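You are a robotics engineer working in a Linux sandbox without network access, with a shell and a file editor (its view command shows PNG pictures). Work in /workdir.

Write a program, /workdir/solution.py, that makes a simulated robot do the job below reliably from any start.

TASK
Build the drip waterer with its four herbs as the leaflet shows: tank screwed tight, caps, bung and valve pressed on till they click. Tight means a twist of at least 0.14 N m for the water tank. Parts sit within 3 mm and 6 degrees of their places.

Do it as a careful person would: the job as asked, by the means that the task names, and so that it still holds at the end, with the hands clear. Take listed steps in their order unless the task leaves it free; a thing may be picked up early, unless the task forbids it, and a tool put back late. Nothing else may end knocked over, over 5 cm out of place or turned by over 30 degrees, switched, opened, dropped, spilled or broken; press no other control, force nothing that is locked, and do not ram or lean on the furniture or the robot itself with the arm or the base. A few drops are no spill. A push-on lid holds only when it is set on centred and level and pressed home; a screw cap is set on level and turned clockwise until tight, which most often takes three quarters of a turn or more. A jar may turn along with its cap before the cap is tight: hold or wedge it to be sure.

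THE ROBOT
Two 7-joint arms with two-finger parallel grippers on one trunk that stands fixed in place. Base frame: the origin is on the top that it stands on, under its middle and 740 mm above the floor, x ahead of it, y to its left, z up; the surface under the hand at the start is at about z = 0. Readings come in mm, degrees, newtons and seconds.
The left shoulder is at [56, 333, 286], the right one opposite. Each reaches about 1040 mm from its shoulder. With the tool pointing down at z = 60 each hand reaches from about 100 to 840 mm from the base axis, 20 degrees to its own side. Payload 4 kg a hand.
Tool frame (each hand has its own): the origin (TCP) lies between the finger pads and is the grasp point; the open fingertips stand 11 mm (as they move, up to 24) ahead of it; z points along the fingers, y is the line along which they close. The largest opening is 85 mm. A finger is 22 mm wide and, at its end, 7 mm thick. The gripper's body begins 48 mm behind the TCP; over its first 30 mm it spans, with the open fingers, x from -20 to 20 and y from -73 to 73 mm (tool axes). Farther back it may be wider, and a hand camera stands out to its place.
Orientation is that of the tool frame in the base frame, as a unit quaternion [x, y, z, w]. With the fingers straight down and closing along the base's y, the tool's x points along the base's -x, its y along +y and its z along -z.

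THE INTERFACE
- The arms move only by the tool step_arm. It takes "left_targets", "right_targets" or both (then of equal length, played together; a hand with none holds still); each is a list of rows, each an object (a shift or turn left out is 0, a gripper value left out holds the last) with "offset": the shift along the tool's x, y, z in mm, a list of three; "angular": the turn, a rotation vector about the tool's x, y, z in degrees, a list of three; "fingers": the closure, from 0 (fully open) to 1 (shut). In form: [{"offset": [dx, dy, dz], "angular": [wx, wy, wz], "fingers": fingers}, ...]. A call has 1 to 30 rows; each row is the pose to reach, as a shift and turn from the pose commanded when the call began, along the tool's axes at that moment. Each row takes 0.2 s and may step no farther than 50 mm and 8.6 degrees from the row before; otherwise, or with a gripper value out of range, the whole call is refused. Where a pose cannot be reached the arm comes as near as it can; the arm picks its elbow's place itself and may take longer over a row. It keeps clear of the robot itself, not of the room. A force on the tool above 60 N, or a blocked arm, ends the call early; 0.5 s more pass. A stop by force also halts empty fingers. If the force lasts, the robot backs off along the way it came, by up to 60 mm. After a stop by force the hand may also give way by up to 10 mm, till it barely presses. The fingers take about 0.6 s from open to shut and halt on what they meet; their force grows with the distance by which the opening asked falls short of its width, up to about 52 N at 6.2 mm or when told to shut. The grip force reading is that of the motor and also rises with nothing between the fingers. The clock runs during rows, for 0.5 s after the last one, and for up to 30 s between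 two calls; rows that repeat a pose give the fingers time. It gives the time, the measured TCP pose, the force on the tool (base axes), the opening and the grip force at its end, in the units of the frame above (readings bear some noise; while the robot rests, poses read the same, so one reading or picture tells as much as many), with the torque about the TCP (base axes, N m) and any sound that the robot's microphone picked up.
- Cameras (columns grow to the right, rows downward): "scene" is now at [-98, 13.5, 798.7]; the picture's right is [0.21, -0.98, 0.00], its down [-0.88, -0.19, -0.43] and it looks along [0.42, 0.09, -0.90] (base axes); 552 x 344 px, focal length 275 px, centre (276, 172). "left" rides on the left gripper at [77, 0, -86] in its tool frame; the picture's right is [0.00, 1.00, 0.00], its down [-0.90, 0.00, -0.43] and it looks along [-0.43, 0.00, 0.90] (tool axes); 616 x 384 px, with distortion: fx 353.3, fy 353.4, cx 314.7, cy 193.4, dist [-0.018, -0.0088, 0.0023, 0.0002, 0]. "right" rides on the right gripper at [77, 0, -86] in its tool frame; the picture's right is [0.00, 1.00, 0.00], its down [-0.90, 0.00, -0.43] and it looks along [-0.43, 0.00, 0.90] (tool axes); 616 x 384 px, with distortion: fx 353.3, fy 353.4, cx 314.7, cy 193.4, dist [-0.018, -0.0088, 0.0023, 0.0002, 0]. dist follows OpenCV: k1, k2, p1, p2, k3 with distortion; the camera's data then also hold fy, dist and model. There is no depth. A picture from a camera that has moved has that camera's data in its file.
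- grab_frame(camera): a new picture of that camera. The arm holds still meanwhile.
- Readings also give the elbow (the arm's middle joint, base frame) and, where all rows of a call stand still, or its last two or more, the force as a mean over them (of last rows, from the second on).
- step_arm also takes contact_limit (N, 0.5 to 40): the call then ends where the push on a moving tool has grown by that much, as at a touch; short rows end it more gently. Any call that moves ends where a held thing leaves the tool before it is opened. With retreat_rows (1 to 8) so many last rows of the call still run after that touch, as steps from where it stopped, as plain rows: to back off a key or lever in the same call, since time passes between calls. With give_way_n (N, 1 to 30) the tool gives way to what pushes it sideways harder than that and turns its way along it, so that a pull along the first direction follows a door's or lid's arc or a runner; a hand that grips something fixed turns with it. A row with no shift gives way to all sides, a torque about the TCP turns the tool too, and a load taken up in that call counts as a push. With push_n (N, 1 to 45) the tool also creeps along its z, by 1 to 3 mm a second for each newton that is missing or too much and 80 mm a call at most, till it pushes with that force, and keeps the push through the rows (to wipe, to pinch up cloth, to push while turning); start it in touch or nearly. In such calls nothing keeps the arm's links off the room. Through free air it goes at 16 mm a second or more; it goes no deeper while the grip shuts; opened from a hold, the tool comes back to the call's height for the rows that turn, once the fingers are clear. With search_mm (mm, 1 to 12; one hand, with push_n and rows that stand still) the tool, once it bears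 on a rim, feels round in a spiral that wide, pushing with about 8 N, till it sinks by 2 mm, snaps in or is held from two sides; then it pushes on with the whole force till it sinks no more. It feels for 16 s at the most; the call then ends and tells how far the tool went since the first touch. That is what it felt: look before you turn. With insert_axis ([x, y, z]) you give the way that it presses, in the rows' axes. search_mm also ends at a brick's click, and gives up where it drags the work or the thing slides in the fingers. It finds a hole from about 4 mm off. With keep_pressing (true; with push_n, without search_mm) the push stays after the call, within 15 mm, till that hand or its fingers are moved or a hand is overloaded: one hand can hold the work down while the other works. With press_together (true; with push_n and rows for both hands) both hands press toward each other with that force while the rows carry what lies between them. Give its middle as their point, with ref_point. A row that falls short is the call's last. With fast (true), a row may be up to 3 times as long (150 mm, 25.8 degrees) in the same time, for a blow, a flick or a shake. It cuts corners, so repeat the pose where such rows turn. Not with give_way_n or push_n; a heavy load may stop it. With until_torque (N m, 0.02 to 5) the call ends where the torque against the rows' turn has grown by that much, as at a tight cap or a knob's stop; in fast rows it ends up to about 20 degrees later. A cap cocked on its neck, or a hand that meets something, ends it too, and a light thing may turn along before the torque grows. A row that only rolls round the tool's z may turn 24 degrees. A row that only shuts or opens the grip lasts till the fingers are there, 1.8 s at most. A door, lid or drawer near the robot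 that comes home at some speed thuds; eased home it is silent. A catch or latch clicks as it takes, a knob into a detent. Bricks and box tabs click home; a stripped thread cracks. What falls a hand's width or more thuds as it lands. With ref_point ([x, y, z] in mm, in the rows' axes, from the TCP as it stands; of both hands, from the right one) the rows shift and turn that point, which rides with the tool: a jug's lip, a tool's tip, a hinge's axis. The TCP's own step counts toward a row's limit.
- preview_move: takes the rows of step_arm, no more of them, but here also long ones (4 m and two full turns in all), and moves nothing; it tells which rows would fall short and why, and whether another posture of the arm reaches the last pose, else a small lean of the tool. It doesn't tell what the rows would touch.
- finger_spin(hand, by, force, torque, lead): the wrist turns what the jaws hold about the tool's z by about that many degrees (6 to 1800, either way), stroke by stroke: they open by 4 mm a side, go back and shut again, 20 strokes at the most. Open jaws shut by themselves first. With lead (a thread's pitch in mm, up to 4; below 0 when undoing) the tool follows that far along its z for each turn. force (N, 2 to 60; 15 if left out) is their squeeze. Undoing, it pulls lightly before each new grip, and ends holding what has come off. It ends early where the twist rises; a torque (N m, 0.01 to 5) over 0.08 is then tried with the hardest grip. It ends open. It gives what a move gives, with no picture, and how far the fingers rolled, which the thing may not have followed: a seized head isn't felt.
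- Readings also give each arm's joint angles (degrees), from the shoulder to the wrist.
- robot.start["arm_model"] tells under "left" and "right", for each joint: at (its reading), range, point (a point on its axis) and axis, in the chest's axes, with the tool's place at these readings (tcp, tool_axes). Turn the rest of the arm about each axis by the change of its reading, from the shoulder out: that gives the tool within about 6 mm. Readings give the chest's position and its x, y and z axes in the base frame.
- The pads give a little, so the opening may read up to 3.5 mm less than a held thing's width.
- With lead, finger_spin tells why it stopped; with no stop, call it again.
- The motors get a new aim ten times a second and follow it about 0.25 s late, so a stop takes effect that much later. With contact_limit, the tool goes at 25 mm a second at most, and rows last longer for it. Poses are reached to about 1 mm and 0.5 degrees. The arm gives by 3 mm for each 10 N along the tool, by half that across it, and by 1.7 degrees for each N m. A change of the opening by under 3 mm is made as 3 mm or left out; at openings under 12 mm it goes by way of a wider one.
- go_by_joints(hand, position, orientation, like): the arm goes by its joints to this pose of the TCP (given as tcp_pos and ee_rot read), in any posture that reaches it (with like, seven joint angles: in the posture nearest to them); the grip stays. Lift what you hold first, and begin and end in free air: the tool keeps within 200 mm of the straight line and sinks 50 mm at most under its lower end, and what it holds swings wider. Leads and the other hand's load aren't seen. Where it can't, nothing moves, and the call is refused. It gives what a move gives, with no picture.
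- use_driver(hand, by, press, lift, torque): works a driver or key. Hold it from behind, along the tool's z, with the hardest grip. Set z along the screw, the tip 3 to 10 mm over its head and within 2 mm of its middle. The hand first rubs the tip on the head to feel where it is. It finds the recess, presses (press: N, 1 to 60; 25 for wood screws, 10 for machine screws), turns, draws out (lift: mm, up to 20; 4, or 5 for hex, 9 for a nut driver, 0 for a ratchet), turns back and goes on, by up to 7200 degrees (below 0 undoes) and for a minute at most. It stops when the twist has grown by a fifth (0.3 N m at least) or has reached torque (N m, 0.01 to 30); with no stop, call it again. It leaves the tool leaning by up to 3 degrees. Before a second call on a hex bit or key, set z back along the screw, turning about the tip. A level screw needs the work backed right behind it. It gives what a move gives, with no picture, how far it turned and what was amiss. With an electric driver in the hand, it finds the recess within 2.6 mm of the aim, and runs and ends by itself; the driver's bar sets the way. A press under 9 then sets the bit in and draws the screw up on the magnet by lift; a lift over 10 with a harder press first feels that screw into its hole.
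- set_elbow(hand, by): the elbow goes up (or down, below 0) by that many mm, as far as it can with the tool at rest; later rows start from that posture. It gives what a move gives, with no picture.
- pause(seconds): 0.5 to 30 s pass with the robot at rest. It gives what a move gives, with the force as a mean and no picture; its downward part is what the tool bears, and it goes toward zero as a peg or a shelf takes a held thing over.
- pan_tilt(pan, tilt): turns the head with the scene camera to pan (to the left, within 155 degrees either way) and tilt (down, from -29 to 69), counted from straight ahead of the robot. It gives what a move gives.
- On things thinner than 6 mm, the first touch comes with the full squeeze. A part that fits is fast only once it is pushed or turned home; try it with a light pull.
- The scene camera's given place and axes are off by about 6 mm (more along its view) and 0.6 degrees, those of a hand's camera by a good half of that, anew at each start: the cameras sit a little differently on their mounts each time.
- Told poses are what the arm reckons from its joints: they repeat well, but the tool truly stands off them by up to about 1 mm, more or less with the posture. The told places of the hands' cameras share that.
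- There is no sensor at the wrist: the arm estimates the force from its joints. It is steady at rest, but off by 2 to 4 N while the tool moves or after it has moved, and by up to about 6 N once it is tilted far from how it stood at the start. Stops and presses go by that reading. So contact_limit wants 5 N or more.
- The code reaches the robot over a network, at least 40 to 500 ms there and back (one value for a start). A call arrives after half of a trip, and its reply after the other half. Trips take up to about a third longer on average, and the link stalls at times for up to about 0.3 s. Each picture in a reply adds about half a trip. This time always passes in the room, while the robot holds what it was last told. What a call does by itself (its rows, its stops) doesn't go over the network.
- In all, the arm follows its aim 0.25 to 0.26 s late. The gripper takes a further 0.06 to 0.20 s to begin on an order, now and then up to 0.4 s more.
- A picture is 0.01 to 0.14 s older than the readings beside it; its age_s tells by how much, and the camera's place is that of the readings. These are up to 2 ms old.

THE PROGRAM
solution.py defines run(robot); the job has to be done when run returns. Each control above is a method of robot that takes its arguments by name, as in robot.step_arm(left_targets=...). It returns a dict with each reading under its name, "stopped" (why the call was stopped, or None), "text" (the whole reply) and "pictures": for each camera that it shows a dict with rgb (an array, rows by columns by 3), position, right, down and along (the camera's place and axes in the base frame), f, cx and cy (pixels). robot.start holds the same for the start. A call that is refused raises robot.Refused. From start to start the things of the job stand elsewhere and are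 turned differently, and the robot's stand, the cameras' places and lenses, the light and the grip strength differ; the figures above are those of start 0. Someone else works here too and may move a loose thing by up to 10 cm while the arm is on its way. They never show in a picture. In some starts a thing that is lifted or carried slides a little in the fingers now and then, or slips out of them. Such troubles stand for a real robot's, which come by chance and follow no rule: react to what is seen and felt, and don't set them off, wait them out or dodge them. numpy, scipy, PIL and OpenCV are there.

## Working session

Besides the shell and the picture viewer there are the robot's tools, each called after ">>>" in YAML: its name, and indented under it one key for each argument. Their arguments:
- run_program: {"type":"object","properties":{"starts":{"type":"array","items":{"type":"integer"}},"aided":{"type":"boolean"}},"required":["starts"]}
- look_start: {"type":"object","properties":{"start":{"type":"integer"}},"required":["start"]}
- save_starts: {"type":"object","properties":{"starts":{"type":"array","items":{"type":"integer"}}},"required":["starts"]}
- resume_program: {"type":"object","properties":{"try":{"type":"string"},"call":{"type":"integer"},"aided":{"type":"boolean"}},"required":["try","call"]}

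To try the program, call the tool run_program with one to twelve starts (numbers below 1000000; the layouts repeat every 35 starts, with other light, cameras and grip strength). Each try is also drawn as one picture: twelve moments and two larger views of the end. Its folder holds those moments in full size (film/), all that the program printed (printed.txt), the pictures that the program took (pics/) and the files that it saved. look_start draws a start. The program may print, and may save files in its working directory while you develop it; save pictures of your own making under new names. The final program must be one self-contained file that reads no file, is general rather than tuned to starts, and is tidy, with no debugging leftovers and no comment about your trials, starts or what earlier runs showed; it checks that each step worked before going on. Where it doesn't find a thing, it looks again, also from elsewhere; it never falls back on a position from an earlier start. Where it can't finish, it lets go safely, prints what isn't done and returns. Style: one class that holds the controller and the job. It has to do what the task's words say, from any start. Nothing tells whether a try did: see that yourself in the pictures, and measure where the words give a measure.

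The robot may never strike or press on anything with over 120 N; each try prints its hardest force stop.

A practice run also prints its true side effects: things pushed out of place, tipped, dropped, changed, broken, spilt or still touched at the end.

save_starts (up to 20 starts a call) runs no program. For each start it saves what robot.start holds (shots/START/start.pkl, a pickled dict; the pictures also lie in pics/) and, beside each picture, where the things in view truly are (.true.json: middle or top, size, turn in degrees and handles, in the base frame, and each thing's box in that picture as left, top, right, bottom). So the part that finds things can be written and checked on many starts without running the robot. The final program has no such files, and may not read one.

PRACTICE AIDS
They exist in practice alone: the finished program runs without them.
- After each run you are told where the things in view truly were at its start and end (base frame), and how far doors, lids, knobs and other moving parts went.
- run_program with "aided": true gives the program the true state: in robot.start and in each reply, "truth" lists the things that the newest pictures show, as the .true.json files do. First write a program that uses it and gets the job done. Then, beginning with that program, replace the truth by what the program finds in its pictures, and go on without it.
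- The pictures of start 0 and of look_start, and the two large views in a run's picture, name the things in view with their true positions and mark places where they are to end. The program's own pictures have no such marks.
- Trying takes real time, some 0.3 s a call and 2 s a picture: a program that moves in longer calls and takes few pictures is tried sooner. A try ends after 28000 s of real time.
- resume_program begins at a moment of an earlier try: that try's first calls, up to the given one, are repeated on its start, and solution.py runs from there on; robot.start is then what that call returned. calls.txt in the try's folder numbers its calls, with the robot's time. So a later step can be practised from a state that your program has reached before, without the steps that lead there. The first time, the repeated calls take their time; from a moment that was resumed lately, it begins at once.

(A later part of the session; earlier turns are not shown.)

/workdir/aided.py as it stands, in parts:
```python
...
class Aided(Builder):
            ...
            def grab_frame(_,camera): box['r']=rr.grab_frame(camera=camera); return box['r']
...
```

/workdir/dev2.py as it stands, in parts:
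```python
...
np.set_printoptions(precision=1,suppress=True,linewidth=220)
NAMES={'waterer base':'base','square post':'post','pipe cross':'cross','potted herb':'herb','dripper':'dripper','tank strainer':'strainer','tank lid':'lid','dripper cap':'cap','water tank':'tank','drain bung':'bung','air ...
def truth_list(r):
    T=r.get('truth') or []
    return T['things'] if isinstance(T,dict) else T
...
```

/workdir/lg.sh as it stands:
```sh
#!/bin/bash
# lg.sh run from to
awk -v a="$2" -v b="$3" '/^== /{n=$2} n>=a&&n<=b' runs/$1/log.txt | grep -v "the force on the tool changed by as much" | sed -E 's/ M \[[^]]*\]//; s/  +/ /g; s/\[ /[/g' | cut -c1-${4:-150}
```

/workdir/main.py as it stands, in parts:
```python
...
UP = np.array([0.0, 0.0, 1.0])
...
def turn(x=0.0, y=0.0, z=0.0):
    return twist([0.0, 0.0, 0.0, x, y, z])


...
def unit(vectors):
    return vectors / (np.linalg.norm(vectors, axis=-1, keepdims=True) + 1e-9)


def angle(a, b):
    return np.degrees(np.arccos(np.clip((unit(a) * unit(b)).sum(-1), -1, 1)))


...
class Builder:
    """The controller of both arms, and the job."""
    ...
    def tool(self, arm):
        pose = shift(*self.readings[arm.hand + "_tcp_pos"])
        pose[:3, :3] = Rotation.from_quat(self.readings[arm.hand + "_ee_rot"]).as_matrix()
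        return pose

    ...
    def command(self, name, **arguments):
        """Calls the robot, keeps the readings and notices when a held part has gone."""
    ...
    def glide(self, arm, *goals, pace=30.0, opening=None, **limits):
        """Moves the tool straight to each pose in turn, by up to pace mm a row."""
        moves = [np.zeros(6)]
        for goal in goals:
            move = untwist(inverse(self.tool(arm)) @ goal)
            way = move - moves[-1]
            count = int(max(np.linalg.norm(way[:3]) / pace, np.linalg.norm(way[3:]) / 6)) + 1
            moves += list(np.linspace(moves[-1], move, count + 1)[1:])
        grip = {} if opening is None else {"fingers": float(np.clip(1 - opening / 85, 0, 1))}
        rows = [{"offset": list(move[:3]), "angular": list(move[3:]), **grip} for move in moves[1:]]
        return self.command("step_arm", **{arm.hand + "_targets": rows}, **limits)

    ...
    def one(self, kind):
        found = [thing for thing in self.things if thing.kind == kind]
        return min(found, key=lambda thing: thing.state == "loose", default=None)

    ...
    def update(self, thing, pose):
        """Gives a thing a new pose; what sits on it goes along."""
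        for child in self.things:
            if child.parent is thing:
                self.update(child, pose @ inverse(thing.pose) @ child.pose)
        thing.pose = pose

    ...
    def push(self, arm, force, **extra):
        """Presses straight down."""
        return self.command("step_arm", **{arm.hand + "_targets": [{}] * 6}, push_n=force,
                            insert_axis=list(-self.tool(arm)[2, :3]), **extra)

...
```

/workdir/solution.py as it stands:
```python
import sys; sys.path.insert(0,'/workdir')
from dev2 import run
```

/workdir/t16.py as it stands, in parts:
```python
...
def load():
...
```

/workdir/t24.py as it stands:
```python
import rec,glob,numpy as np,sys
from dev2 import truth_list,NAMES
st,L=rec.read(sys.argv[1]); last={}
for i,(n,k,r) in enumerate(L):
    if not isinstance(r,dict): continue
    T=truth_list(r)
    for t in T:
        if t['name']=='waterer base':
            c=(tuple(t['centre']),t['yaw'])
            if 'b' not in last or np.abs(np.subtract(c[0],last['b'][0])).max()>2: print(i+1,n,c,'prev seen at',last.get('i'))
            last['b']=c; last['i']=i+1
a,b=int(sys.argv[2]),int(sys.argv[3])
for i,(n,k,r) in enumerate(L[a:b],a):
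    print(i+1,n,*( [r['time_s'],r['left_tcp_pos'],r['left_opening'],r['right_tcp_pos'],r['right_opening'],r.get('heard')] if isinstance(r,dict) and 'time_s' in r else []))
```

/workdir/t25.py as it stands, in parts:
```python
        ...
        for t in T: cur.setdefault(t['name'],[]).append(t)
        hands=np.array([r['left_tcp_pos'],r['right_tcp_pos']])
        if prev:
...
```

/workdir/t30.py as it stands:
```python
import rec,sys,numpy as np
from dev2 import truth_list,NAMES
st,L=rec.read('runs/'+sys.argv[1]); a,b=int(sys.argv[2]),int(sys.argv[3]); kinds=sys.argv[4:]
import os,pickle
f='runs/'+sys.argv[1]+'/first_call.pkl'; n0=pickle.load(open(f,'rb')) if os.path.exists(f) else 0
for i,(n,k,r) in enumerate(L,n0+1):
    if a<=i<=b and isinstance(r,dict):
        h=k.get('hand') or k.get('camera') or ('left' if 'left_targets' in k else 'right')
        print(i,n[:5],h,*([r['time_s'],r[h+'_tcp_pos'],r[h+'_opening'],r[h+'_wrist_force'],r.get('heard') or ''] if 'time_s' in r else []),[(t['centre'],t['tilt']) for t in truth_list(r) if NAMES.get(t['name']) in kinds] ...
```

```bash
cd /workdir; python3 t30.py 021_start2 303 321 cap cross | cut -c1-220; python3 t24.py runs/021_start2 0 0;  ./lg.sh 021_start0 0 14 170 | grep  "==\|press\|snap\|left [-0-9]" | sed 's/| t.*F/F/' | tr '\n' ';' | sed 's/== /\n/g' | cut -c1-420
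```

```text
303 go_by right 746.5 [247.6, 110.6, 242.6] 25.0 [-1.9, 0.7, 0.5]  [([309.0, 50.0, 169.0], 0), ([323.0, -349.0, 10.0], 0), ([158.0, -239.0, 10.0], 0), ([249.0, -6.0, 189.0], 0), ([251.0, 110.0, 224.0], 0)]
304 grab_ right [([309.0, 50.0, 169.0], 0), ([323.0, -349.0, 10.0], 0), ([158.0, -239.0, 10.0], 0), ([249.0, -6.0, 189.0], 0), ([251.0, 109.0, 224.0], 0)]
305 step_ right 748.9 [248.6, 110.2, 226.8] 25.0 [-1.1, 0.5, 2.4]  [([309.0, 50.0, 169.0], 0), ([323.0, -349.0, 10.0], 0), ([158.0, -239.0, 10.0], 0), ([249.0, -6.0, 189.0], 0), ([252.0, 109.0, 208.0], 0)]
306 step_ right 751.2 [249.6, 111.1, 206.1] 25.0 [-1.0, 0.9, 0.3]  [([310.0, 50.0, 170.0], 2), ([323.0, -349.0, 10.0], 0), ([158.0, -239.0, 10.0], 0), ([250.0, -5.0, 190.0], 2), ([253.0, 110.0, 188.0], 0)]
307 step_ right 753.3 [246.8, 115.6, 196.0] 25.0 [-7.5, 1.9, 16.1]  [([308.0, 55.0, 170.0], 10), ([323.0, -349.0, 10.0], 0), ([158.0, -239.0, 10.0], 0), ([247.0, 0.0, 191.0], 10), ([250.0, 115.0, 177.0], 0)]
308 step_ right 755.9 [244.4, 117.7, 190.2] 25.0 [-9.1, 4.1, 25.9]  [([306.0, 57.0, 170.0], 13), ([323.0, -349.0, 10.0], 0), ([158.0, -239.0, 10.0], 0), ([245.0, 3.0, 191.0], 13), ([247.0, 117.0, 173.0], 9)]
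309 step_ right 758.0 [242.9, 118.8, 187.6] 24.3 [-12.8, 5.3, 33.2]  [([305.0, 59.0, 170.0], 15), ([323.0, -349.0, 10.0], 0), ([158.0, -239.0, 10.0], 0), ([243.0, 5.0, 191.0], 15), ([246.0, 118.0, 170.0], 11)]
310 step_ right 760.2 [245.9, 115.1, 193.7] 24.3 [-6.2, 3.9, 10.9]  [([308.0, 55.0, 171.0], 11), ([323.0, -349.0, 10.0], 0), ([158.0, -239.0, 10.0], 0), ([247.0, 0.0, 191.0], 11), ([249.0, 114.0, 176.0], 11)]
311 step_ right 762.6 [245.6, 115.5, 195.4] 40.3 [-1.0, -2.9, 0.2]  [([309.0, 50.0, 169.0], 0), ([323.0, -349.0, 10.0], 0), ([158.0, -239.0, 10.0], 0), ([250.0, -7.0, 189.0], 0), ([252.0, 109.0, 190.0], 0)]
312 step_ right 764.7 [249.5, 111.3, 248.3] 40.3 [-1.8, -1.0, -0.1]  [([309.0, 50.0, 169.0], 0), ([323.0, -349.0, 10.0], 0), ([158.0, -239.0, 10.0], 0), ([250.0, -7.0, 189.0], 0), ([252.0, 109.0, 190.0], 0)]
313 grab_ right [([309.0, 50.0, 169.0], 0), ([323.0, -349.0, 10.0], 0), ([158.0, -239.0, 10.0], 0), ([250.0, -7.0, 189.0], 0), ([252.0, 109.0, 190.0], 0)]
314 step_ right 766.6 [248.4, 111.3, 236.4] 0.0 [-1.8, -1.0, -0.2]  [([309.0, 50.0, 169.0], 0), ([323.0, -349.0, 10.0], 0), ([158.0, -239.0, 10.0], 0), ([250.0, -7.0, 189.0], 0), ([252.0, 109.0, 190.0], 0)]
315 step_ right 768.7 [248.2, 111.2, 219.3] 0.0 [-1.6, -0.6, 3.1]  [([305.0, 53.0, 170.0], 6), ([323.0, -349.0, 10.0], 0), ([158.0, -239.0, 10.0], 0), ([246.0, -3.0, 189.0], 6), ([246.0, 112.0, 184.0], 0)]
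316 step_ right 770.9 [245.6, 115.8, 208.2] 0.0 [-6.4, 4.6, 19.3]  [([303.0, 57.0, 170.0], 13), ([323.0, -349.0, 10.0], 0), ([158.0, -239.0, 10.0], 0), ([242.0, 2.0, 190.0], 13), ([244.0, 116.0, 173.0], 4)]
317 step_ right 773.1 [243.8, 119.2, 203.6] 0.0 [-10.2, 5.5, 34.2]  [([301.0, 60.0, 170.0], 16), ([323.0, -349.0, 10.0], 0), ([158.0, -239.0, 10.0], 0), ([239.0, 6.0, 190.0], 16), ([242.0, 119.0, 168.0], 8)]
318 step_ right 775.2 [242.1, 120.7, 200.1] 0.0 [-12.6, 7.4, 43.2]  [([300.0, 61.0, 171.0], 19), ([323.0, -349.0, 10.0], 0), ([158.0, -239.0, 10.0], 0), ([238.0, 8.0, 190.0], 19), ([241.0, 120.0, 164.0], 12)]
319 step_ right 777.3 [241.7, 120.8, 198.5] 0.0 [-13.7, 7.7, 43.9]  [([300.0, 62.0, 171.0], 20), ([323.0, -349.0, 10.0], 0), ([158.0, -239.0, 10.0], 0), ([237.0, 8.0, 190.0], 20), ([241.0, 121.0, 163.0], 13)]
320 step_ right 779.4 [246.1, 115.4, 209.1] 0.0 [-5.6, 3.1, 14.4]  [([303.0, 57.0, 172.0], 14), ([323.0, -349.0, 10.0], 0), ([158.0, -239.0, 10.0], 0), ([242.0, 1.0, 191.0], 14), ([244.0, 115.0, 173.0], 5)]
321 step_ right 781.4 [252.1, 108.0, 241.6] 0.0 [0.0, -1.8, -0.5]  [([308.0, 51.0, 172.0], 5), ([323.0, -349.0, 10.0], 0), ([158.0, -239.0, 10.0], 0), ([249.0, -6.0, 191.0], 5), ([249.0, 110.0, 186.0], 5)]
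1 pan_tilt ((309.0, 50.0, 22.0), -90.0) prev seen at None
628 go_by_joints ((287.0, 19.0, 22.0), -72.0) prev seen at 627

0 bung call 63 t 139.0 cpu 31; left 7.6 F [0.2, -1.2, 0.7] o 24.1; pushed, left 6.7 F [-0.2, -4.9, 12.1] o 24.1; pressed 20 F [-0.3, -7.2, 19.4] o 24.1; pressed 27 F [-0.5, -8.4, 27.9] o 23.5; pressed 34 F [0.3, -7.4, 32.8] o 23.5; pressed 25 F [-0.8, -7.7, 25.5] o 0.0; pressed 35 F [-1.3, -13.2, 35.9] o 0.0; [87] heard: snap; pressed 45 F [-0.6, -19.0, 45.6] o 0.0;
1 herb call 89 t 190.6 cpu 34; left 0.6 F [-0.5, -1.8, 4.4] o 49.3;
2 herb call 103 t 215.3 cpu 36; left 0.7 F [1.1, -0.7, 4.4] o 49.3;
3 herb call 120 t 246.8 cpu 40; left 0.7 F [0.0, -1.3, 2.1] o 49.6;
4 herb call 136 t 274.3 cpu 42; left 0.0 F [-0.8, -1.3, 4.2] o 49.3;
5 post call 154 t 304.3 cpu 45; left -0.9 F [-1.7, -0.9, 1.1] o 20.1;
6 cross call 170 t 333.8 cpu 47; left 0.1 F [-2.7, -1.3, 1.3] o 38.1;
7 dripper call 187 t 368.9 cpu 50; left 10.6 F [-2.7, -1.5, 3.2] o 14.3;
8 dripper call 203 t 404.0 cpu 54; left 11.0 F [-1.1, -1.3, 0.9] o 14.3;
9 dripper call 219 t 436.1 cpu 57; left 10.7 F [-2.4, -0.6, 3.1] o 14.3;
10 dripper call 235 t 471.3 cpu 59; left 11.4 F [1.1, 0.8, 0.5] o 14.3;
11 cap call 254 t 512.6 cpu 61; left -0.8 F [-0.4, 0.7, 1.0] o 24.5; pressed 20 F [4.5, 4.7, 15.6] o 24.5; pressed 27 F [7.8, 7.4, 24.8] o 24.5; [270] heard: snap; pressed 34 F [9.4, 11.1, 31.6] o 24.5;
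12 cap call 274 t 555.4 cpu 64; left 0.2 F [0.6, -0.3, -0.7] o 24.8; pressed 20 F [4.1, -5.2, 14.4] o 24.8; [289] heard: snap; pressed 27 F [6.3, -7.7, 22.6] o 24.5;
13 cap call 293 t 596.8 cpu 67; left -2.1 F [-0.7, -2.1, 1.4] o 24.8; pressed 20 F [-7.9, -5.7, 15.4] o 24.5; pressed 27 F [-12.0, -7.7, 25.1] o 24.5; [309] heard: snap; pressed 34 F [-14.5, -8.6, 31.2] o 24.5;
14 cap call 313 t 635.6 cpu 70; left -1.4 F [-0.8, -0.2, -1.2] o 24.5; pressed 20 F [-6.4, 7.4, 16.7] o 24.5; pressed 27 F [-7.4, 10.1, 24.3] o 24.5; [328] heard: snap; pressed 34 F [-10.5, 13.2, 31.5] o 24.5;
```

```bash
cd /workdir; cat > exp7.py <<'E'
from dev2 import *
def run(robot):
    d,n=pickle.load(open('/workdir/runs/021_start2/state12.pkl','rb')); b=Builder.__new__(Builder); vars(b).update(d); b.robot=robot; b.readings.update(robot.start); arm=b.arms['right']
    def show(tag,r):
        T=truth_list(r); c=[t for t in T if t['name']=='pipe cross'][0]; k=min((t for t in T if t['name']=='dripper cap'),key=lambda t:np.linalg.norm(np.subtract(t['centre'],r['right_tcp_pos'])))
        print(tag,r['right_tcp_pos'],'tool tilt %.0f'%angle(b.tool(arm)[:3,2],-UP),r['right_wrist_force'],r['right_moment'],r.get('heard'),r['stopped'],'cross',c['centre'],c['tilt'],'cap',k['centre'],k['tilt'])
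    for f in (12,20,27,34,8):
        try: show(f,b.push(arm,f,give_way_n=2))
        except robot.Refused as e: print(e); break
E
echo "import sys; sys.path.insert(0,'/workdir')
from exp7 import run" > solution.py; tail -8 tmp/off1.txt | cut -c1-250
```

```text
21 True sim 427 cpu 144 ['leaf [ 64. 324.] 0.49', '!the dripper is out of reach [([131.0, 126.0], False), ([21.0, -82.0], False)]', '!the dripper is out of reach [([21.0, -82.0], False)]', 'relay tank', 'relay tank', 'relay valve']
22 True sim 384 cpu 72 ['leaf [ 63. 385.] 0.58', 'relay tank', '!the valve is out of reach [([356.0, 40.0], True)]']
23 True sim 462 cpu 99 ['leaf [ 76. 320.] 0.39', 'relay dripper', 'relay dripper', 'relay tank', 'relay tank', '!the valve is out of reach [([146.0, -444.0], True)]']
24 True sim 474 cpu 30 ['leaf [ 55. 307.] 0.51', 'relay tank', 'relay tank']
25 True sim 421 cpu 28 ['leaf [ 58. 328.] 0.47', 'relay tank', 'relay tank']
26 True sim 452 cpu 28 ['leaf [ 72. 324.] 0.55', 'relay tank', 'relay valve']
27 True sim 459 cpu 28 ['leaf [ 50. 345.] 0.56', 'relay dripper', 'relay tank']
28 True sim 460 cpu 30 ['leaf [ 60. 345.] 0.50', 'relay tank', 'relay tank', 'relay valve']
```

>>> resume_program:
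  try: "021_start2"
  call: 306
  aided: true

```text
start 2: the program ran to its end; ended at 764 s after 5 calls; force stops 0; side effects: drip cap3 is still touched; picture: runs/022_start2/film.png
truly, at the start (base frame, mm): waterer base middle [309.0, 50.0, 22.0], turned -90.0 degrees; square post middle [462.0, -255.0, 79.0], turned -90.0 degrees; pipe cross middle [317.0, 294.0, 21.0], turned -1.0 degrees; potted herb middle [52.0, -116.0, 42.0], turned -7.0 degrees; dripper middle [446.0, 100.0, 6.0], turned 139.0 degrees; potted herb middle [104.0, 59.0, 42.0], turned -163.0 degrees; dripper middle [240.0, -286.0, 6.0], turned 160.0 degrees; potted herb middle [298.0, -108.0, 42.0], turned -82.0 degrees; dripper middle [342.0, -200.0, 6.0], turned -171.0 degrees; potted herb middle [222.0, -205.0, 42.0], turned -166.0 degrees; dripper middle [508.0, -273.0, 6.0], turned 59.0 degrees; tank strainer middle [517.0, 329.0, 16.0], turned 4.0 degrees; tank lid middle [450.0, 203.0, 15.0], turned -87.0 degrees; dripper cap middle [323.0, -349.0, 10.0], turned 6.0 degrees; dripper cap middle [158.0, -239.0, 10.0], turned -15.0 degrees; dripper cap middle [292.0, -196.0, 10.0], turned 108.0 degrees
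truly, at the end (base frame, mm): waterer base middle [309.0, 50.0, 22.0], turned -90.0 degrees; square post middle [306.0, 53.0, 91.0], turned 0.0 degrees; pipe cross middle [300.0, 58.0, 171.0], turned 1.0 degrees; potted herb middle [250.0, 109.0, 58.0], turned -40.0 degrees; dripper middle [357.0, 117.0, 172.0], turned 162.0 degrees; potted herb middle [367.0, -8.0, 58.0], turned 136.0 degrees; dripper middle [243.0, 114.0, 150.0], turned -48.0 degrees; potted herb middle [251.0, -8.0, 58.0], turned -167.0 degrees; tank strainer middle [517.0, 329.0, 16.0], turned 4.0 degrees; tank lid middle [450.0, 203.0, 15.0], turned -87.0 degrees; dripper cap middle [323.0, -349.0, 10.0], turned 6.0 degrees; dripper cap middle [158.0, -239.0, 10.0], turned -15.0 degrees; dripper cap middle [239.0, 3.0, 189.0], turned 64.0 degrees; dripper cap middle [238.0, 117.0, 171.0], turned -29.0 degrees; water tank middle [620.0, 354.0, 30.0], turned 73.0 degrees; drain bung middle [231.0, 50.0, 31.0], turned 112.0 degrees
12 [240.9, 117.4, 191.7] tool tilt 14 [-3.6, 0.4, 11.1] [-0.04, 0.15, -0.03] None None cross [304.0, 57.0, 171.0] 12 cap [243.0, 2.0, 190.0] 12
20 [238.0, 118.7, 188.9] tool tilt 13 [-4.6, 0.0, 18.6] [-0.03, -0.03, -0.07] None None cross [301.0, 59.0, 170.0] 14 cap [240.0, 4.0, 190.0] 14
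27 [235.6, 120.4, 185.2] tool tilt 13 [-3.8, -0.6, 26.1] [-0.2, 0.05, -0.02] None None cross [299.0, 60.0, 170.0] 16 cap [237.0, 6.0, 189.0] 16
34 [233.4, 121.0, 182.1] tool tilt 13 [-3.4, -1.4, 32.0] [-0.25, -0.07, -0.16] None None cross [298.0, 61.0, 171.0] 18 cap [236.0, 7.0, 188.0] 18
8 [235.0, 117.4, 188.5] tool tilt 14 [0.1, -0.6, 10.6] [-0.02, -0.21, -0.18] None None cross [300.0, 58.0, 171.0] 14 cap [239.0, 3.0, 189.0] 14
```

```bash
cd /workdir; cat > exp7.py <<'E'
from dev2 import *
def run(robot):
    d,n=pickle.load(open('/workdir/runs/021_start2/state12.pkl','rb')); b=Builder.__new__(Builder); vars(b).update(d); b.robot=robot; b.readings.update(robot.start); arm=b.arms['right']
    robot.grab_frame(camera='right')
    def show(tag,r):
        T=truth_list(r); c=[t for t in T if t['name']=='pipe cross'][0]; near=lambda nm:min((t for t in T if t['name']==nm),key=lambda t:np.linalg.norm(np.subtract(t['centre'],r['right_tcp_pos']))); k=near('dripper cap'); dr=near('dripper')
        print(tag,r['right_tcp_pos'],'tool tilt %.0f'%angle(b.tool(arm)[:3,2],-UP),r['right_wrist_force'],r['right_moment'],r.get('heard'),r['stopped'],'cross',c['centre'],c['tilt'],'cap',k['centre'],k['tilt'],'dr',dr['centre'],dr['tilt'])
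    cross=b.one('cross').pose; out=unit((b.tool(arm)[:3,3]-cross[:3,3])*[1,1,0]); axis=np.cross(UP,out); now=0; R0=b.tool(arm)[:3,:3]
    for f in (6,12,17,22,27,32,37,42,8):
        tilt=np.interp(f,[0,6,13,26,33,44],[2,7,9.5,13,15,18]); by=tilt-now; now=tilt; tool=b.tool(arm); loc=tool[:3,:3].T
        rows=[{'angular':list(loc@axis*by*min(1,(k+1)/3))} for k in range(6)]
        down=-(turn(*axis*tilt)[:3,2])
        show(f,b.command('step_arm',right_targets=rows,push_n=f,insert_axis=list(loc@down)))
E
```

```text
(no output)
```

>>> resume_program:
  try: "021_start2"
  call: 306
  aided: true

```text
start 2: the program ran to its end; ended at 773 s after 10 calls; force stops 0; side effects: drip cap3 is still touched; picture: runs/023_start2/film.png
truly, at the start (base frame, mm): waterer base middle [309.0, 50.0, 22.0], turned -90.0 degrees; square post middle [462.0, -255.0, 79.0], turned -90.0 degrees; pipe cross middle [317.0, 294.0, 21.0], turned -1.0 degrees; potted herb middle [52.0, -116.0, 42.0], turned -7.0 degrees; dripper middle [446.0, 100.0, 6.0], turned 139.0 degrees; potted herb middle [104.0, 59.0, 42.0], turned -163.0 degrees; dripper middle [240.0, -286.0, 6.0], turned 160.0 degrees; potted herb middle [298.0, -108.0, 42.0], turned -82.0 degrees; dripper middle [342.0, -200.0, 6.0], turned -171.0 degrees; potted herb middle [222.0, -205.0, 42.0], turned -166.0 degrees; dripper middle [508.0, -273.0, 6.0], turned 59.0 degrees; tank strainer middle [517.0, 329.0, 16.0], turned 4.0 degrees; tank lid middle [450.0, 203.0, 15.0], turned -87.0 degrees; dripper cap middle [323.0, -349.0, 10.0], turned 6.0 degrees; dripper cap middle [158.0, -239.0, 10.0], turned -15.0 degrees; dripper cap middle [292.0, -196.0, 10.0], turned 108.0 degrees
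truly, at the end (base frame, mm): waterer base middle [309.0, 50.0, 22.0], turned -90.0 degrees; square post middle [311.0, 49.0, 91.0], turned -1.0 degrees; pipe cross middle [311.0, 51.0, 172.0], turned 0.0 degrees; potted herb middle [250.0, 109.0, 58.0], turned -40.0 degrees; potted herb middle [367.0, -8.0, 58.0], turned 136.0 degrees; potted herb middle [251.0, -8.0, 58.0], turned -167.0 degrees; tank strainer middle [517.0, 329.0, 16.0], turned 4.0 degrees; dripper cap middle [323.0, -349.0, 10.0], turned 6.0 degrees; dripper cap middle [158.0, -239.0, 10.0], turned -15.0 degrees; dripper cap middle [251.0, -5.0, 191.0], turned 63.0 degrees; dripper cap middle [252.0, 110.0, 178.0], turned -29.0 degrees; water tank middle [620.0, 354.0, 30.0], turned 73.0 degrees; drain bung middle [231.0, 50.0, 31.0], turned 112.0 degrees; waterer leaflet middle [593.0, 50.0, 133.0], turned -90.0 degrees; corked cutting middle [226.0, 525.0, 55.0], turned -90.0 degrees; corked cutting middle [286.0, 525.0, 55.0], turned -90.0 degrees
6 [245.3, 114.9, 196.7] tool tilt 9 [-4.5, 1.7, 9.1] [0.24, 0.12, -0.05] None None cross [309.0, 52.0, 171.0] 9 cap [250.0, 112.0, 179.0] 13 dr [253.0, 110.0, 158.0] 9
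12 [245.3, 116.0, 195.9] tool tilt 8 [-6.6, 4.6, 9.2] [-0.03, 0.12, 0.13] None None cross [309.0, 52.0, 170.0] 9 cap [250.0, 113.0, 179.0] 15 dr [253.0, 111.0, 157.0] 9
17 [244.0, 116.9, 193.4] tool tilt 8 [-8.1, 5.1, 14.7] [0.32, 0.29, 0.02] None None cross [308.0, 52.0, 170.0] 10 cap [250.0, 114.0, 177.0] 16 dr [253.0, 111.0, 155.0] 10
22 [244.0, 117.5, 190.4] tool tilt 7 [-10.3, 5.0, 17.8] [0.2, 0.27, -0.03] snap None cross [308.0, 53.0, 171.0] 11 cap [250.0, 114.0, 174.0] 12 dr [253.0, 112.0, 154.0] 11
27 [243.6, 118.6, 188.9] tool tilt 7 [-12.3, 7.7, 24.6] [0.23, 0.28, -0.08] None None cross [307.0, 54.0, 171.0] 12 cap [249.0, 115.0, 173.0] 13 dr [253.0, 112.0, 152.0] 12
32 [243.3, 119.1, 187.5] tool tilt 7 [-14.1, 9.4, 27.5] [-0.01, 0.35, 0.02] None None cross [307.0, 54.0, 171.0] 13 cap [249.0, 115.0, 172.0] 13 dr [253.0, 112.0, 151.0] 13
37 [243.3, 119.7, 185.8] tool tilt 7 [-17.2, 10.6, 33.1] [0.11, 0.12, 0.07] None None cross [308.0, 55.0, 171.0] 14 cap [249.0, 116.0, 170.0] 14 dr [253.0, 113.0, 150.0] 14
42 [242.7, 120.4, 183.2] tool tilt 7 [-18.7, 12.3, 36.4] [-0.11, 0.06, 0.14] None None cross [307.0, 56.0, 171.0] 15 cap [249.0, 117.0, 169.0] 15 dr [253.0, 113.0, 148.0] 15
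8 [248.0, 112.6, 193.4] tool tilt 9 [-10.1, 4.8, 11.9] [0.09, 0.09, -0.12] None None cross [311.0, 51.0, 172.0] 9 cap [252.0, 110.0, 178.0] 9 dr [254.0, 108.0, 157.0] 9
```

```bash
cd /workdir; wc -l src/*.py; cat src/a_geom.py src/b_kit.py
```

```text
  191 src/a_geom.py
  141 src/b_kit.py
  283 src/c_see.py
  318 src/d_arm.py
  114 src/e_look.py
  140 src/f_find.py
  122 src/g_handle.py
  212 src/h_job.py
 1521 total
"""Builds the drip waterer in the order of its leaflet.

The head camera finds the bench; the hand cameras find every part by its colour and
measure it by fitting its outline.  Each part is then picked, measured again in the
fingers, set into its seat and checked.  Units: mm, degrees, newtons; poses are 4 x 4.
"""
import itertools
from types import SimpleNamespace as Record

import cv2
import numpy as np
from scipy.sparse.csgraph import dijkstra
from scipy.spatial.distance import cdist
from scipy.spatial.transform import Rotation

HANDS = ("right", "left")
UP = np.array([0.0, 0.0, 1.0])


# ---------------------------------------------------------------------------- geometry

def shift(x=0.0, y=0.0, z=0.0):
    pose = np.eye(4)
    pose[:3, 3] = x, y, z
    return pose


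def twist(step):
    """The pose of a shift followed by a rotation vector."""
    pose = shift(*step[:3])
    pose[:3, :3] = cv2.Rodrigues(np.radians(step[3:6]))[0]
    return pose


def turn(x=0.0, y=0.0, z=0.0):
    return twist([0.0, 0.0, 0.0, x, y, z])


def untwist(pose):
    return np.r_[pose[:3, 3], Rotation.from_matrix(pose[:3, :3]).as_rotvec(degrees=True)]


def inverse(pose):
    return np.linalg.inv(pose)


def apply(pose, points):
    return points @ np.swapaxes(pose[..., :3, :3], -1, -2) + pose[..., None, :3, 3]


def unit(vectors):
    return vectors / (np.linalg.norm(vectors, axis=-1, keepdims=True) + 1e-9)


def angle(a, b):
    return np.degrees(np.arccos(np.clip((unit(a) * unit(b)).sum(-1), -1, 1)))


def pointing(yaw, tilt):
    """A tool that points down; a positive tilt brings its camera to the low side."""
    return turn(z=yaw) @ turn(y=180.0 - tilt)


def grid(*axes):
    return np.stack(np.meshgrid(*axes, indexing="ij"), -1).reshape(-1, len(axes))


def join(records):
    """One record of arrays from several; None if there are none."""
    records = [vars(record) for record in records if record]
    return Record(**{key: np.concatenate([r[key] for r in records]) for key in records[0]}) if records else None


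def circle(radius, z, sides):
    """A polygon whose sides touch the circle; with four sides, a square."""
    angles = (np.arange(sides) + 0.5) * 2 * np.pi / sides
    corner = radius / np.cos(np.pi / sides)
    return np.c_[corner * np.cos(angles), corner * np.sin(angles), np.full(sides, z)]


def box(low, high, colour=None, at=np.eye(4)):
    low, high = np.array(low, float), np.array(high, float)
    return Record(colour=colour, points=apply(at, grid(*zip(low, high))), rounding=0.0,
                  frame=at @ shift(*(low + high) / 2), half=np.abs(high - low) / 2)


def lathe(profile, colour=None, at=np.eye(4), sides=32):
    """A convex turned piece from its (height, radius) profile."""
    heights, radii = np.array(profile, float).T
    points = np.vstack([circle(radius, z, sides) for z, radius in profile])
    return Record(colour=colour, points=apply(at, points), rounding=radii.max(),
                  frame=at @ shift(z=(heights[0] + heights[-1]) / 2),
                  half=np.array([radii.max(), radii.max(), np.ptp(heights) / 2]))


def moved(piece, pose):
    return Record(**{**vars(piece), "points": apply(pose, piece.points), "frame": pose @ piece.frame})


def rim(radius, z, colour, at=np.eye(4), sides=24, hole=False):
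    """An edge on a level face, which shows more of the colour than the hole or ground beside it."""
    points = apply(at, circle(radius, z, sides))[::-1 if hole else 1]
    return Record(colour=colour, start=points, end=np.roll(points, -1, 0), normal=at[:3, 2])


def gather(placed):
    """Packs (pose, piece) pairs into arrays for distance and sight tests."""
    return Record(into=inverse(np.array([pose @ piece.frame for pose, piece in placed])),
                  half=np.array([piece.half for _, piece in placed]),
                  rounding=np.array([piece.rounding for _, piece in placed]))


def gaps(centres, radii, solids):
    """For each set of balls (first axis) and each solid, the room between them."""
    into = solids.into[:, :3].astype(np.float32)
    flat = centres.reshape(-1, 3).astype(np.float32)
    core = (solids.half - solids.rounding[:, None] * [1, 1, 0]).astype(np.float32)
    x, y, z = (np.maximum(np.abs(flat @ into[:, k, :3].T + into[:, k, 3]) - core[:, k], 0) for k in range(3))
    side = np.maximum(np.sqrt(x * x + y * y) - solids.rounding.astype(np.float32), 0)
    apart = np.sqrt(side * side + z * z).reshape(len(centres), len(radii), len(into))
    return (apart - radii[:, None].astype(np.float32)).min(1)


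def hidden(eye, points, solids, pad=0.0):
    """Which points lie behind or inside a solid, seen from the eye."""
    start = apply(solids.into, eye[None])
    way = apply(solids.into, points) - start + 1e-9
    half = solids.half[:, None] + pad
    a, b = (-half - start) / way, (half - start) / way
    enter, leave = np.minimum(a, b).max(2), np.maximum(a, b).min(2)
    crossed = (enter < leave) & (enter < 1) & (enter > 0)
    along = -(start[..., :2] * way[..., :2]).sum(2) / (way[..., :2] ** 2).sum(2)
    nearest = start[..., :2] + np.clip(along, enter, np.minimum(leave, 1))[..., None] * way[..., :2]
    radius = np.where(solids.rounding > 0, solids.rounding + pad, np.inf)[:, None]
    return (crossed & (np.linalg.norm(nearest, axis=2) < radius)).any(0)


def balls(pieces, largest=60.0):
    """Balls that fill the pieces, as centres and radii."""
    centres, radii = [], []
    for piece in pieces:
        radius = min(piece.half.min(), largest)
        axes = [np.linspace(-room, room, int(np.ceil(room / radius - 0.1)) + 1) for room in piece.half - radius]
        inner = grid(*axes)
        if piece.rounding:
            out = np.linalg.norm(inner[:, :2], axis=1, keepdims=True) + 1e-9
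            inner[:, :2] *= np.minimum(1, (piece.rounding - radius) / out)
        centres.append(apply(piece.frame, inner))
        radii.append(np.full(len(inner), radius + 0.25 * max(radius - 4, 0) * (not piece.rounding)))
    return np.vstack(centres), np.concatenate(radii)


def zyz(rotations):
    """Both sets of Euler angles of the rotations."""
    first = np.stack([np.arctan2(rotations[:, 1, 2], rotations[:, 0, 2]),
                      np.arccos(np.clip(rotations[:, 2, 2], -1, 1)),
                      np.arctan2(rotations[:, 2, 1], -rotations[:, 2, 0])], 1)
    return first, first * [1, -1, 1] + [np.pi, 0, np.pi]


# ------------------------------------------------------------------------ the gripper

CAMERA = shift(77, 0, -86) @ turn(y=-25.5) @ turn(z=90)
PAD_HALF = 11.0
HOVER = 95.0


def fingertip(opening):
    """How far the fingertips stand ahead of the TCP."""
    return -32.85 + np.sqrt(57.15 ** 2 - (opening / 2 - 5.3) ** 2)


def fingers(opening):
    tip, inner = fingertip(opening), opening / 2
    return [box([-wide, side * (inner + near), tip - back], [wide, side * (inner + far), tip - front])
            for side in (1, -1)
            for wide, near, far, back, front in ((PAD_HALF, 0, 7, 38, 0), (8, 7, 14, 40, 6), (14, 2, 33, 54, 36))
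            ] + [box([-19, side * (inner - 5), -60], [19, side * min(inner + 42, 73), tip - 48]) for side in (1, -1)]


def pad(side):
    """The pad of a fully open finger, with its rounded end."""
    piece = box([-11, side * 42.5, -27], [11, side * 49.3, 11], "black")
    piece.points = np.array([[x * mirror, side * y, z] for x, z in ((10.7, -27), (10.7, 7.5), (9.3, 9.9), (0, 10.7))
                             for mirror in (1, -1) for y in (42.5, 49.3)])
    return piece


HAND_BODY = [box([-20, -73, -100], [20, 73, -50]), lathe([(-170, 42), (-80, 42)]),
             lathe([(-330, 50), (-150, 50)]), box([30, -17, -118], [100, 17, -80]),
             box([-58, -17, -121], [-26, 17, -81]), box([30, -47, -169], [74, 47, -137])]


# ---------------------------------------------------------------------------- the kit

CORNERS = [shift(58 * x, 58 * y) for x, y in ((1, 1), (1, -1), (-1, -1), (-1, 1))]
DRAIN = shift(x=-78)
UNDERSIDE = turn(x=180)
RACK_HOLES = [shift(-23.5, y) for y in (-72, -23.5, 25, 73.5)] + [shift(26.5, y) for y in (25, 73.5)]
POST_IN_RACK = shift(26.5, -47, 4)


def shape(pieces, rims=(), count=0, rests=(0,), lays=(0,), square=False, grasps=(), squeeze=9.0, reach=0.0):
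    """A kind of thing.

    rests: the tilts at which it can lie; lays: those at which it may be put down; grasps: the bands (lowest and
    highest place, width) by which it can be held, the first for fitting it; reach: the lowest height on it that
    the fingers may cover in its seat.
    """
    points = np.vstack([piece.points for piece in pieces])
    return Record(pieces=pieces, rims=list(rims), count=count, rests=rests, lays=lays, square=square, grasps=grasps,
                  squeeze=squeeze, reach=reach, points=points, size=np.linalg.norm(np.ptp(points, axis=0)) / 2)


SHAPES = {
    "base": shape(
        [box([-103, -103, 0], [103, 103, 16], "plate"), box([-18, -18, 16], [18, 18, 44], "plate"),
         lathe([(16, 11), (28.5, 11)], "plate", DRAIN)]
        + [lathe([(16, 26.5), (30.5, 26.5)], "plate", at) for at in CORNERS]
        + [box([97, -104, 10], [104, 104, 20.5], "plate", turn(z=a)) for a in (0, 90, 180, 270)],
        [rim(10.2, 44, "light", sides=4, hole=True), rim(17.85, 44, "light", sides=4),
         rim(5.9, 28.5, "light", DRAIN, 12, hole=True), rim(11.05, 28.5, "light", DRAIN, 12),
         rim(98.2, 20.5, "light", sides=4, hole=True)]
        + [rim(23.2, 30.5, "light", at, hole=True) for at in CORNERS]
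        + [rim(26.5, 30.5, "light", at) for at in CORNERS], square=True),
    "cross": shape(
        [box([-18.8, -18.8, 0], [18.8, 18.8, 29.7], "green"), lathe([(30, 5.2), (42, 5.2)], "green")]
        + [lathe([(24, 6.3), (72, 6.3)], "green", turn(z=a) @ shift(z=19) @ turn(y=90)) for a in (45, 135, 225, 315)]
        + [lathe([(7.3, 11.5), (30.8, 11.5)], "green", at) for at in CORNERS]
        + [lathe([(30.8, 9), (35.7, 9)], "green", at) for at in CORNERS],
        [rim(5.7, 35.7, "light", at, 12, hole=True) for at in CORNERS],
        count=1, square=True, grasps=[(8, 30, 38.4)], reach=14),
    "tank": shape(
        [lathe([(0, 29.5), (17.5, 29.5)], "green"), lathe([(17.5, 29), (100, 29)], "clear")],
        count=1, rests=(90, 0), lays=(0, 90), grasps=[(45, 100, 59), (18, 50, 59)], squeeze=6, reach=40),
    "lid": shape(
        [lathe([(6, 29.5), (16, 29.5), (18, 11)], "green"), lathe([(0, 22.5), (6, 22.5)], "green"),
         lathe([(16, 10.7), (30, 10.7)], "green")],
        [rim(4.8, 30, "light", sides=12, hole=True)],
        count=1, grasps=[(18, 30, 21.4)], squeeze=7, reach=19),
    "herb": shape(
        [lathe([(46, 21), (47, 21)], "soil"), lathe([(38.5, 25), (46, 25)], "clay"),
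         lathe([(0, 18), (38.5, 22.5)], "clay"), lathe([(47, 14), (70, 14), (83, 5)], "soil")],
        [rim(21.5, 46, "clay", hole=True)],
        count=4, grasps=[(38.5, 46, 50)], squeeze=4, reach=18),
    "strainer": shape(
        [lathe([(16, 29.5), (31, 29.5)], "white"), lathe([(0, 25), (2, 26.5), (16, 26.5)], "white")],
        [rim(23.5, 31, "light", hole=True)],
        count=1, grasps=[(16, 31, 59)], squeeze=5, reach=17.5),
    "cap": shape(
        [lathe([(0, 12.3), (18.6, 12.3), (20, 11.5)], "red")], [rim(9.5, 0, "light", UNDERSIDE, hole=True)],
        count=4, rests=(0, 90), lays=(0, 90), grasps=[(0, 20, 25)]),
    "bung": shape(
        [lathe([(10.3, 11.65), (23.8, 11.65), (25, 11)], "yellow"), lathe([(0, 3.6), (2, 4.8), (10.3, 4.8)], "yellow")],
        count=1, rests=(0, 90, 180), lays=(90,), grasps=[(10, 25, 24.2)], reach=11.5),
    "valve": shape(
        [lathe([(10.3, 8.7), (24, 8.7), (25, 7.8)], "blue"), lathe([(0, 3), (2.4, 4), (10.3, 4)], "blue")],
        count=1, rests=(90, 0, 180), lays=(90,), grasps=[(10, 25, 18), (19, 37, 18)], reach=8),
    "dripper": shape(
        [lathe([(42.2, 7.3), (52, 7.3)], "black"), lathe([(0.2, 1.4), (10.8, 4.8), (42.2, 4.8)], "black")],
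        count=4, rests=(86,), lays=(86,), grasps=[(42, 52, 14.6), (14, 32, 9.6)], squeeze=6, reach=28),
    "post": shape(
        [lathe([(0, 8.4), (2, 10), (148, 10), (150, 8.4)], "metal", sides=4)], [rim(8.4, 150, "metal", sides=4)],
        rests=(90,), lays=(90,), square=True, grasps=[(115, 150, 20)], reach=90),
    "rack": shape(
        [lathe([(30, 5.5), (31, 5.5)], "hole", at, 12) for at in RACK_HOLES] + [box([-49, -97, 0], [49, 97, 30])],
        [rim(5.5, 30, "light", at, 12, hole=True) for at in RACK_HOLES]),
    "leaflet": shape(
        [box([-2, -213, 0], [2, 213, 90], "paper", turn(y=22)), box([-2, -213, 0], [14, 213, 318], at=turn(y=22)),
         box([-14, -213, 0], [2, 213, 305], at=shift(x=192) @ turn(y=-14)), box([60, -213, 0], [150, 213, 150])]),
    "bench": shape(
        [box([-800, -20, -100], [20, 2500, -2]), box([10, -100, -100], [200, 2500, 1500]),
         box([-1500, -200, -100], [200, -10, 1500]), box([-560, 1025, 0], [-285, 2500, 85]),
         box([-560, 1095, 0], [-285, 2500, 170]), box([-285, 1105, 0], [0, 2500, 320])]),
    "open hand": shape(
        [pad(side) for side in (1, -1)]
        + [box([-wide, side * near, -60], [wide, side * far, front]) for side in (1, -1)
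           for wide, near, far, front in ((8, 49, 58, 4), (19, 37, 73, -24))]),
    "low things": shape([box([-830, 0, 0], [0, 2500, 170])]),
    "tall things": shape([box([-270, 330, 0], [0, 2500, 320])]),
}
RACK_ON_BENCH, LEAFLET_ON_BENCH = shift(-298, 329), shift(-222, 612)
BAY = np.array([[-790, 10], [-10, 1090]])
MAST = [lathe([(0, 54), (100, 54)]), box([-125, -36, 95], [68, 36, 135]),
        lathe([(0, 26), (660, 26)], at=shift(-20, 0, 100) @ turn(y=-7))]
HEAD_ROOM = [box([-170, -60, 130], [40, 60, 620]), box([-260, -130, 620], [30, 130, 1100])]


def step(kind, parent, seat, depth, entry, fixing=None, drop=0.0):
    """A step of the leaflet.  seat: the part's place on its parent; depth: how far it goes in; entry: the way
    that is left when it is surely in; drop: how far it slides by itself, as the fingers can't follow."""
    return Record(kind=kind, parent=parent, seat=seat, depth=depth, entry=entry, fixing=fixing, drop=drop)


STEPS = ([step("bung", "base", DRAIN @ shift(z=18.5), 10, 7.5, "press")]
         + [step("herb", "base", at @ shift(z=16), 14.5, 10) for at in CORNERS]
         + [step("post", "base", shift(z=16), 28, 23), step("cross", "post", shift(z=132), 18, 13)]
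         + [step("dripper", "cross", at @ shift(z=-6.3), 42, 26, drop=12) for at in CORNERS]
         + [step("cap", "cross", at @ shift(z=30.8), 15, 5, "press") for at in CORNERS]
         + [step("tank", "cross", shift(z=30), 12, 10, "screw"), step("strainer", "tank", shift(z=84), 16, 11),
            step("lid", "strainer", shift(z=25), 6, 3.5), step("valve", "lid", shift(z=20), 10, 7.5, "press")])


def hold(kind, grasp, lean, floors):
    """The tool's pose on a part at which the pads cover most of a grasp's band, and that share.

    floors: (normal, level) pairs, in the part's frame, that the fingers have to stay above.
    """
    form, (low, high, width) = SHAPES[kind], grasp
    tip = fingertip(width)
    places = grid(np.arange(-24.0, 25), np.arange(low - 25, high + 25))
    tools = np.tile(pointing(0, lean), (len(places), 1, 1))
    tools[:, [0, 2], 3] = places
    into = inverse(tools)
    band = apply(into, grid([0], [0], np.linspace(low, high, 15)))
    share = ((np.abs(band[..., 0]) < PAD_HALF - 0.5) & (np.abs(band[..., 2] - tip + 18) < 17.5)).mean(1)
    share *= apply(into, form.points[::4])[..., 2].min(1) > -42
    for normal, level in floors:
        share *= (apply(tools, grid([-PAD_HALF, PAD_HALF], [0], [tip])) @ normal).min(1) >= level
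    best = np.argmax(share - 0.004 * np.linalg.norm(band.mean(1) - [0, 0, tip - 14], axis=1))
    return tools[best], share[best]


def spun(kind, pose, lean):
    """The poses, the same but for a turn about the part's axis, from which it can be held with this lean."""
    poses = pose @ np.array([turn(z=spin) for spin in range(0, 360, 90 if SHAPES[kind].square else 15)])
    tools = poses @ pointing(0, lean)
    return poses[(np.abs(tools[:, 2, 1]) < 0.13) & (tools[:, 2, 2] < 0.1)]


def above_bench(pose):
    return pose[2, :3], 2.0 - pose[2, 3]
```

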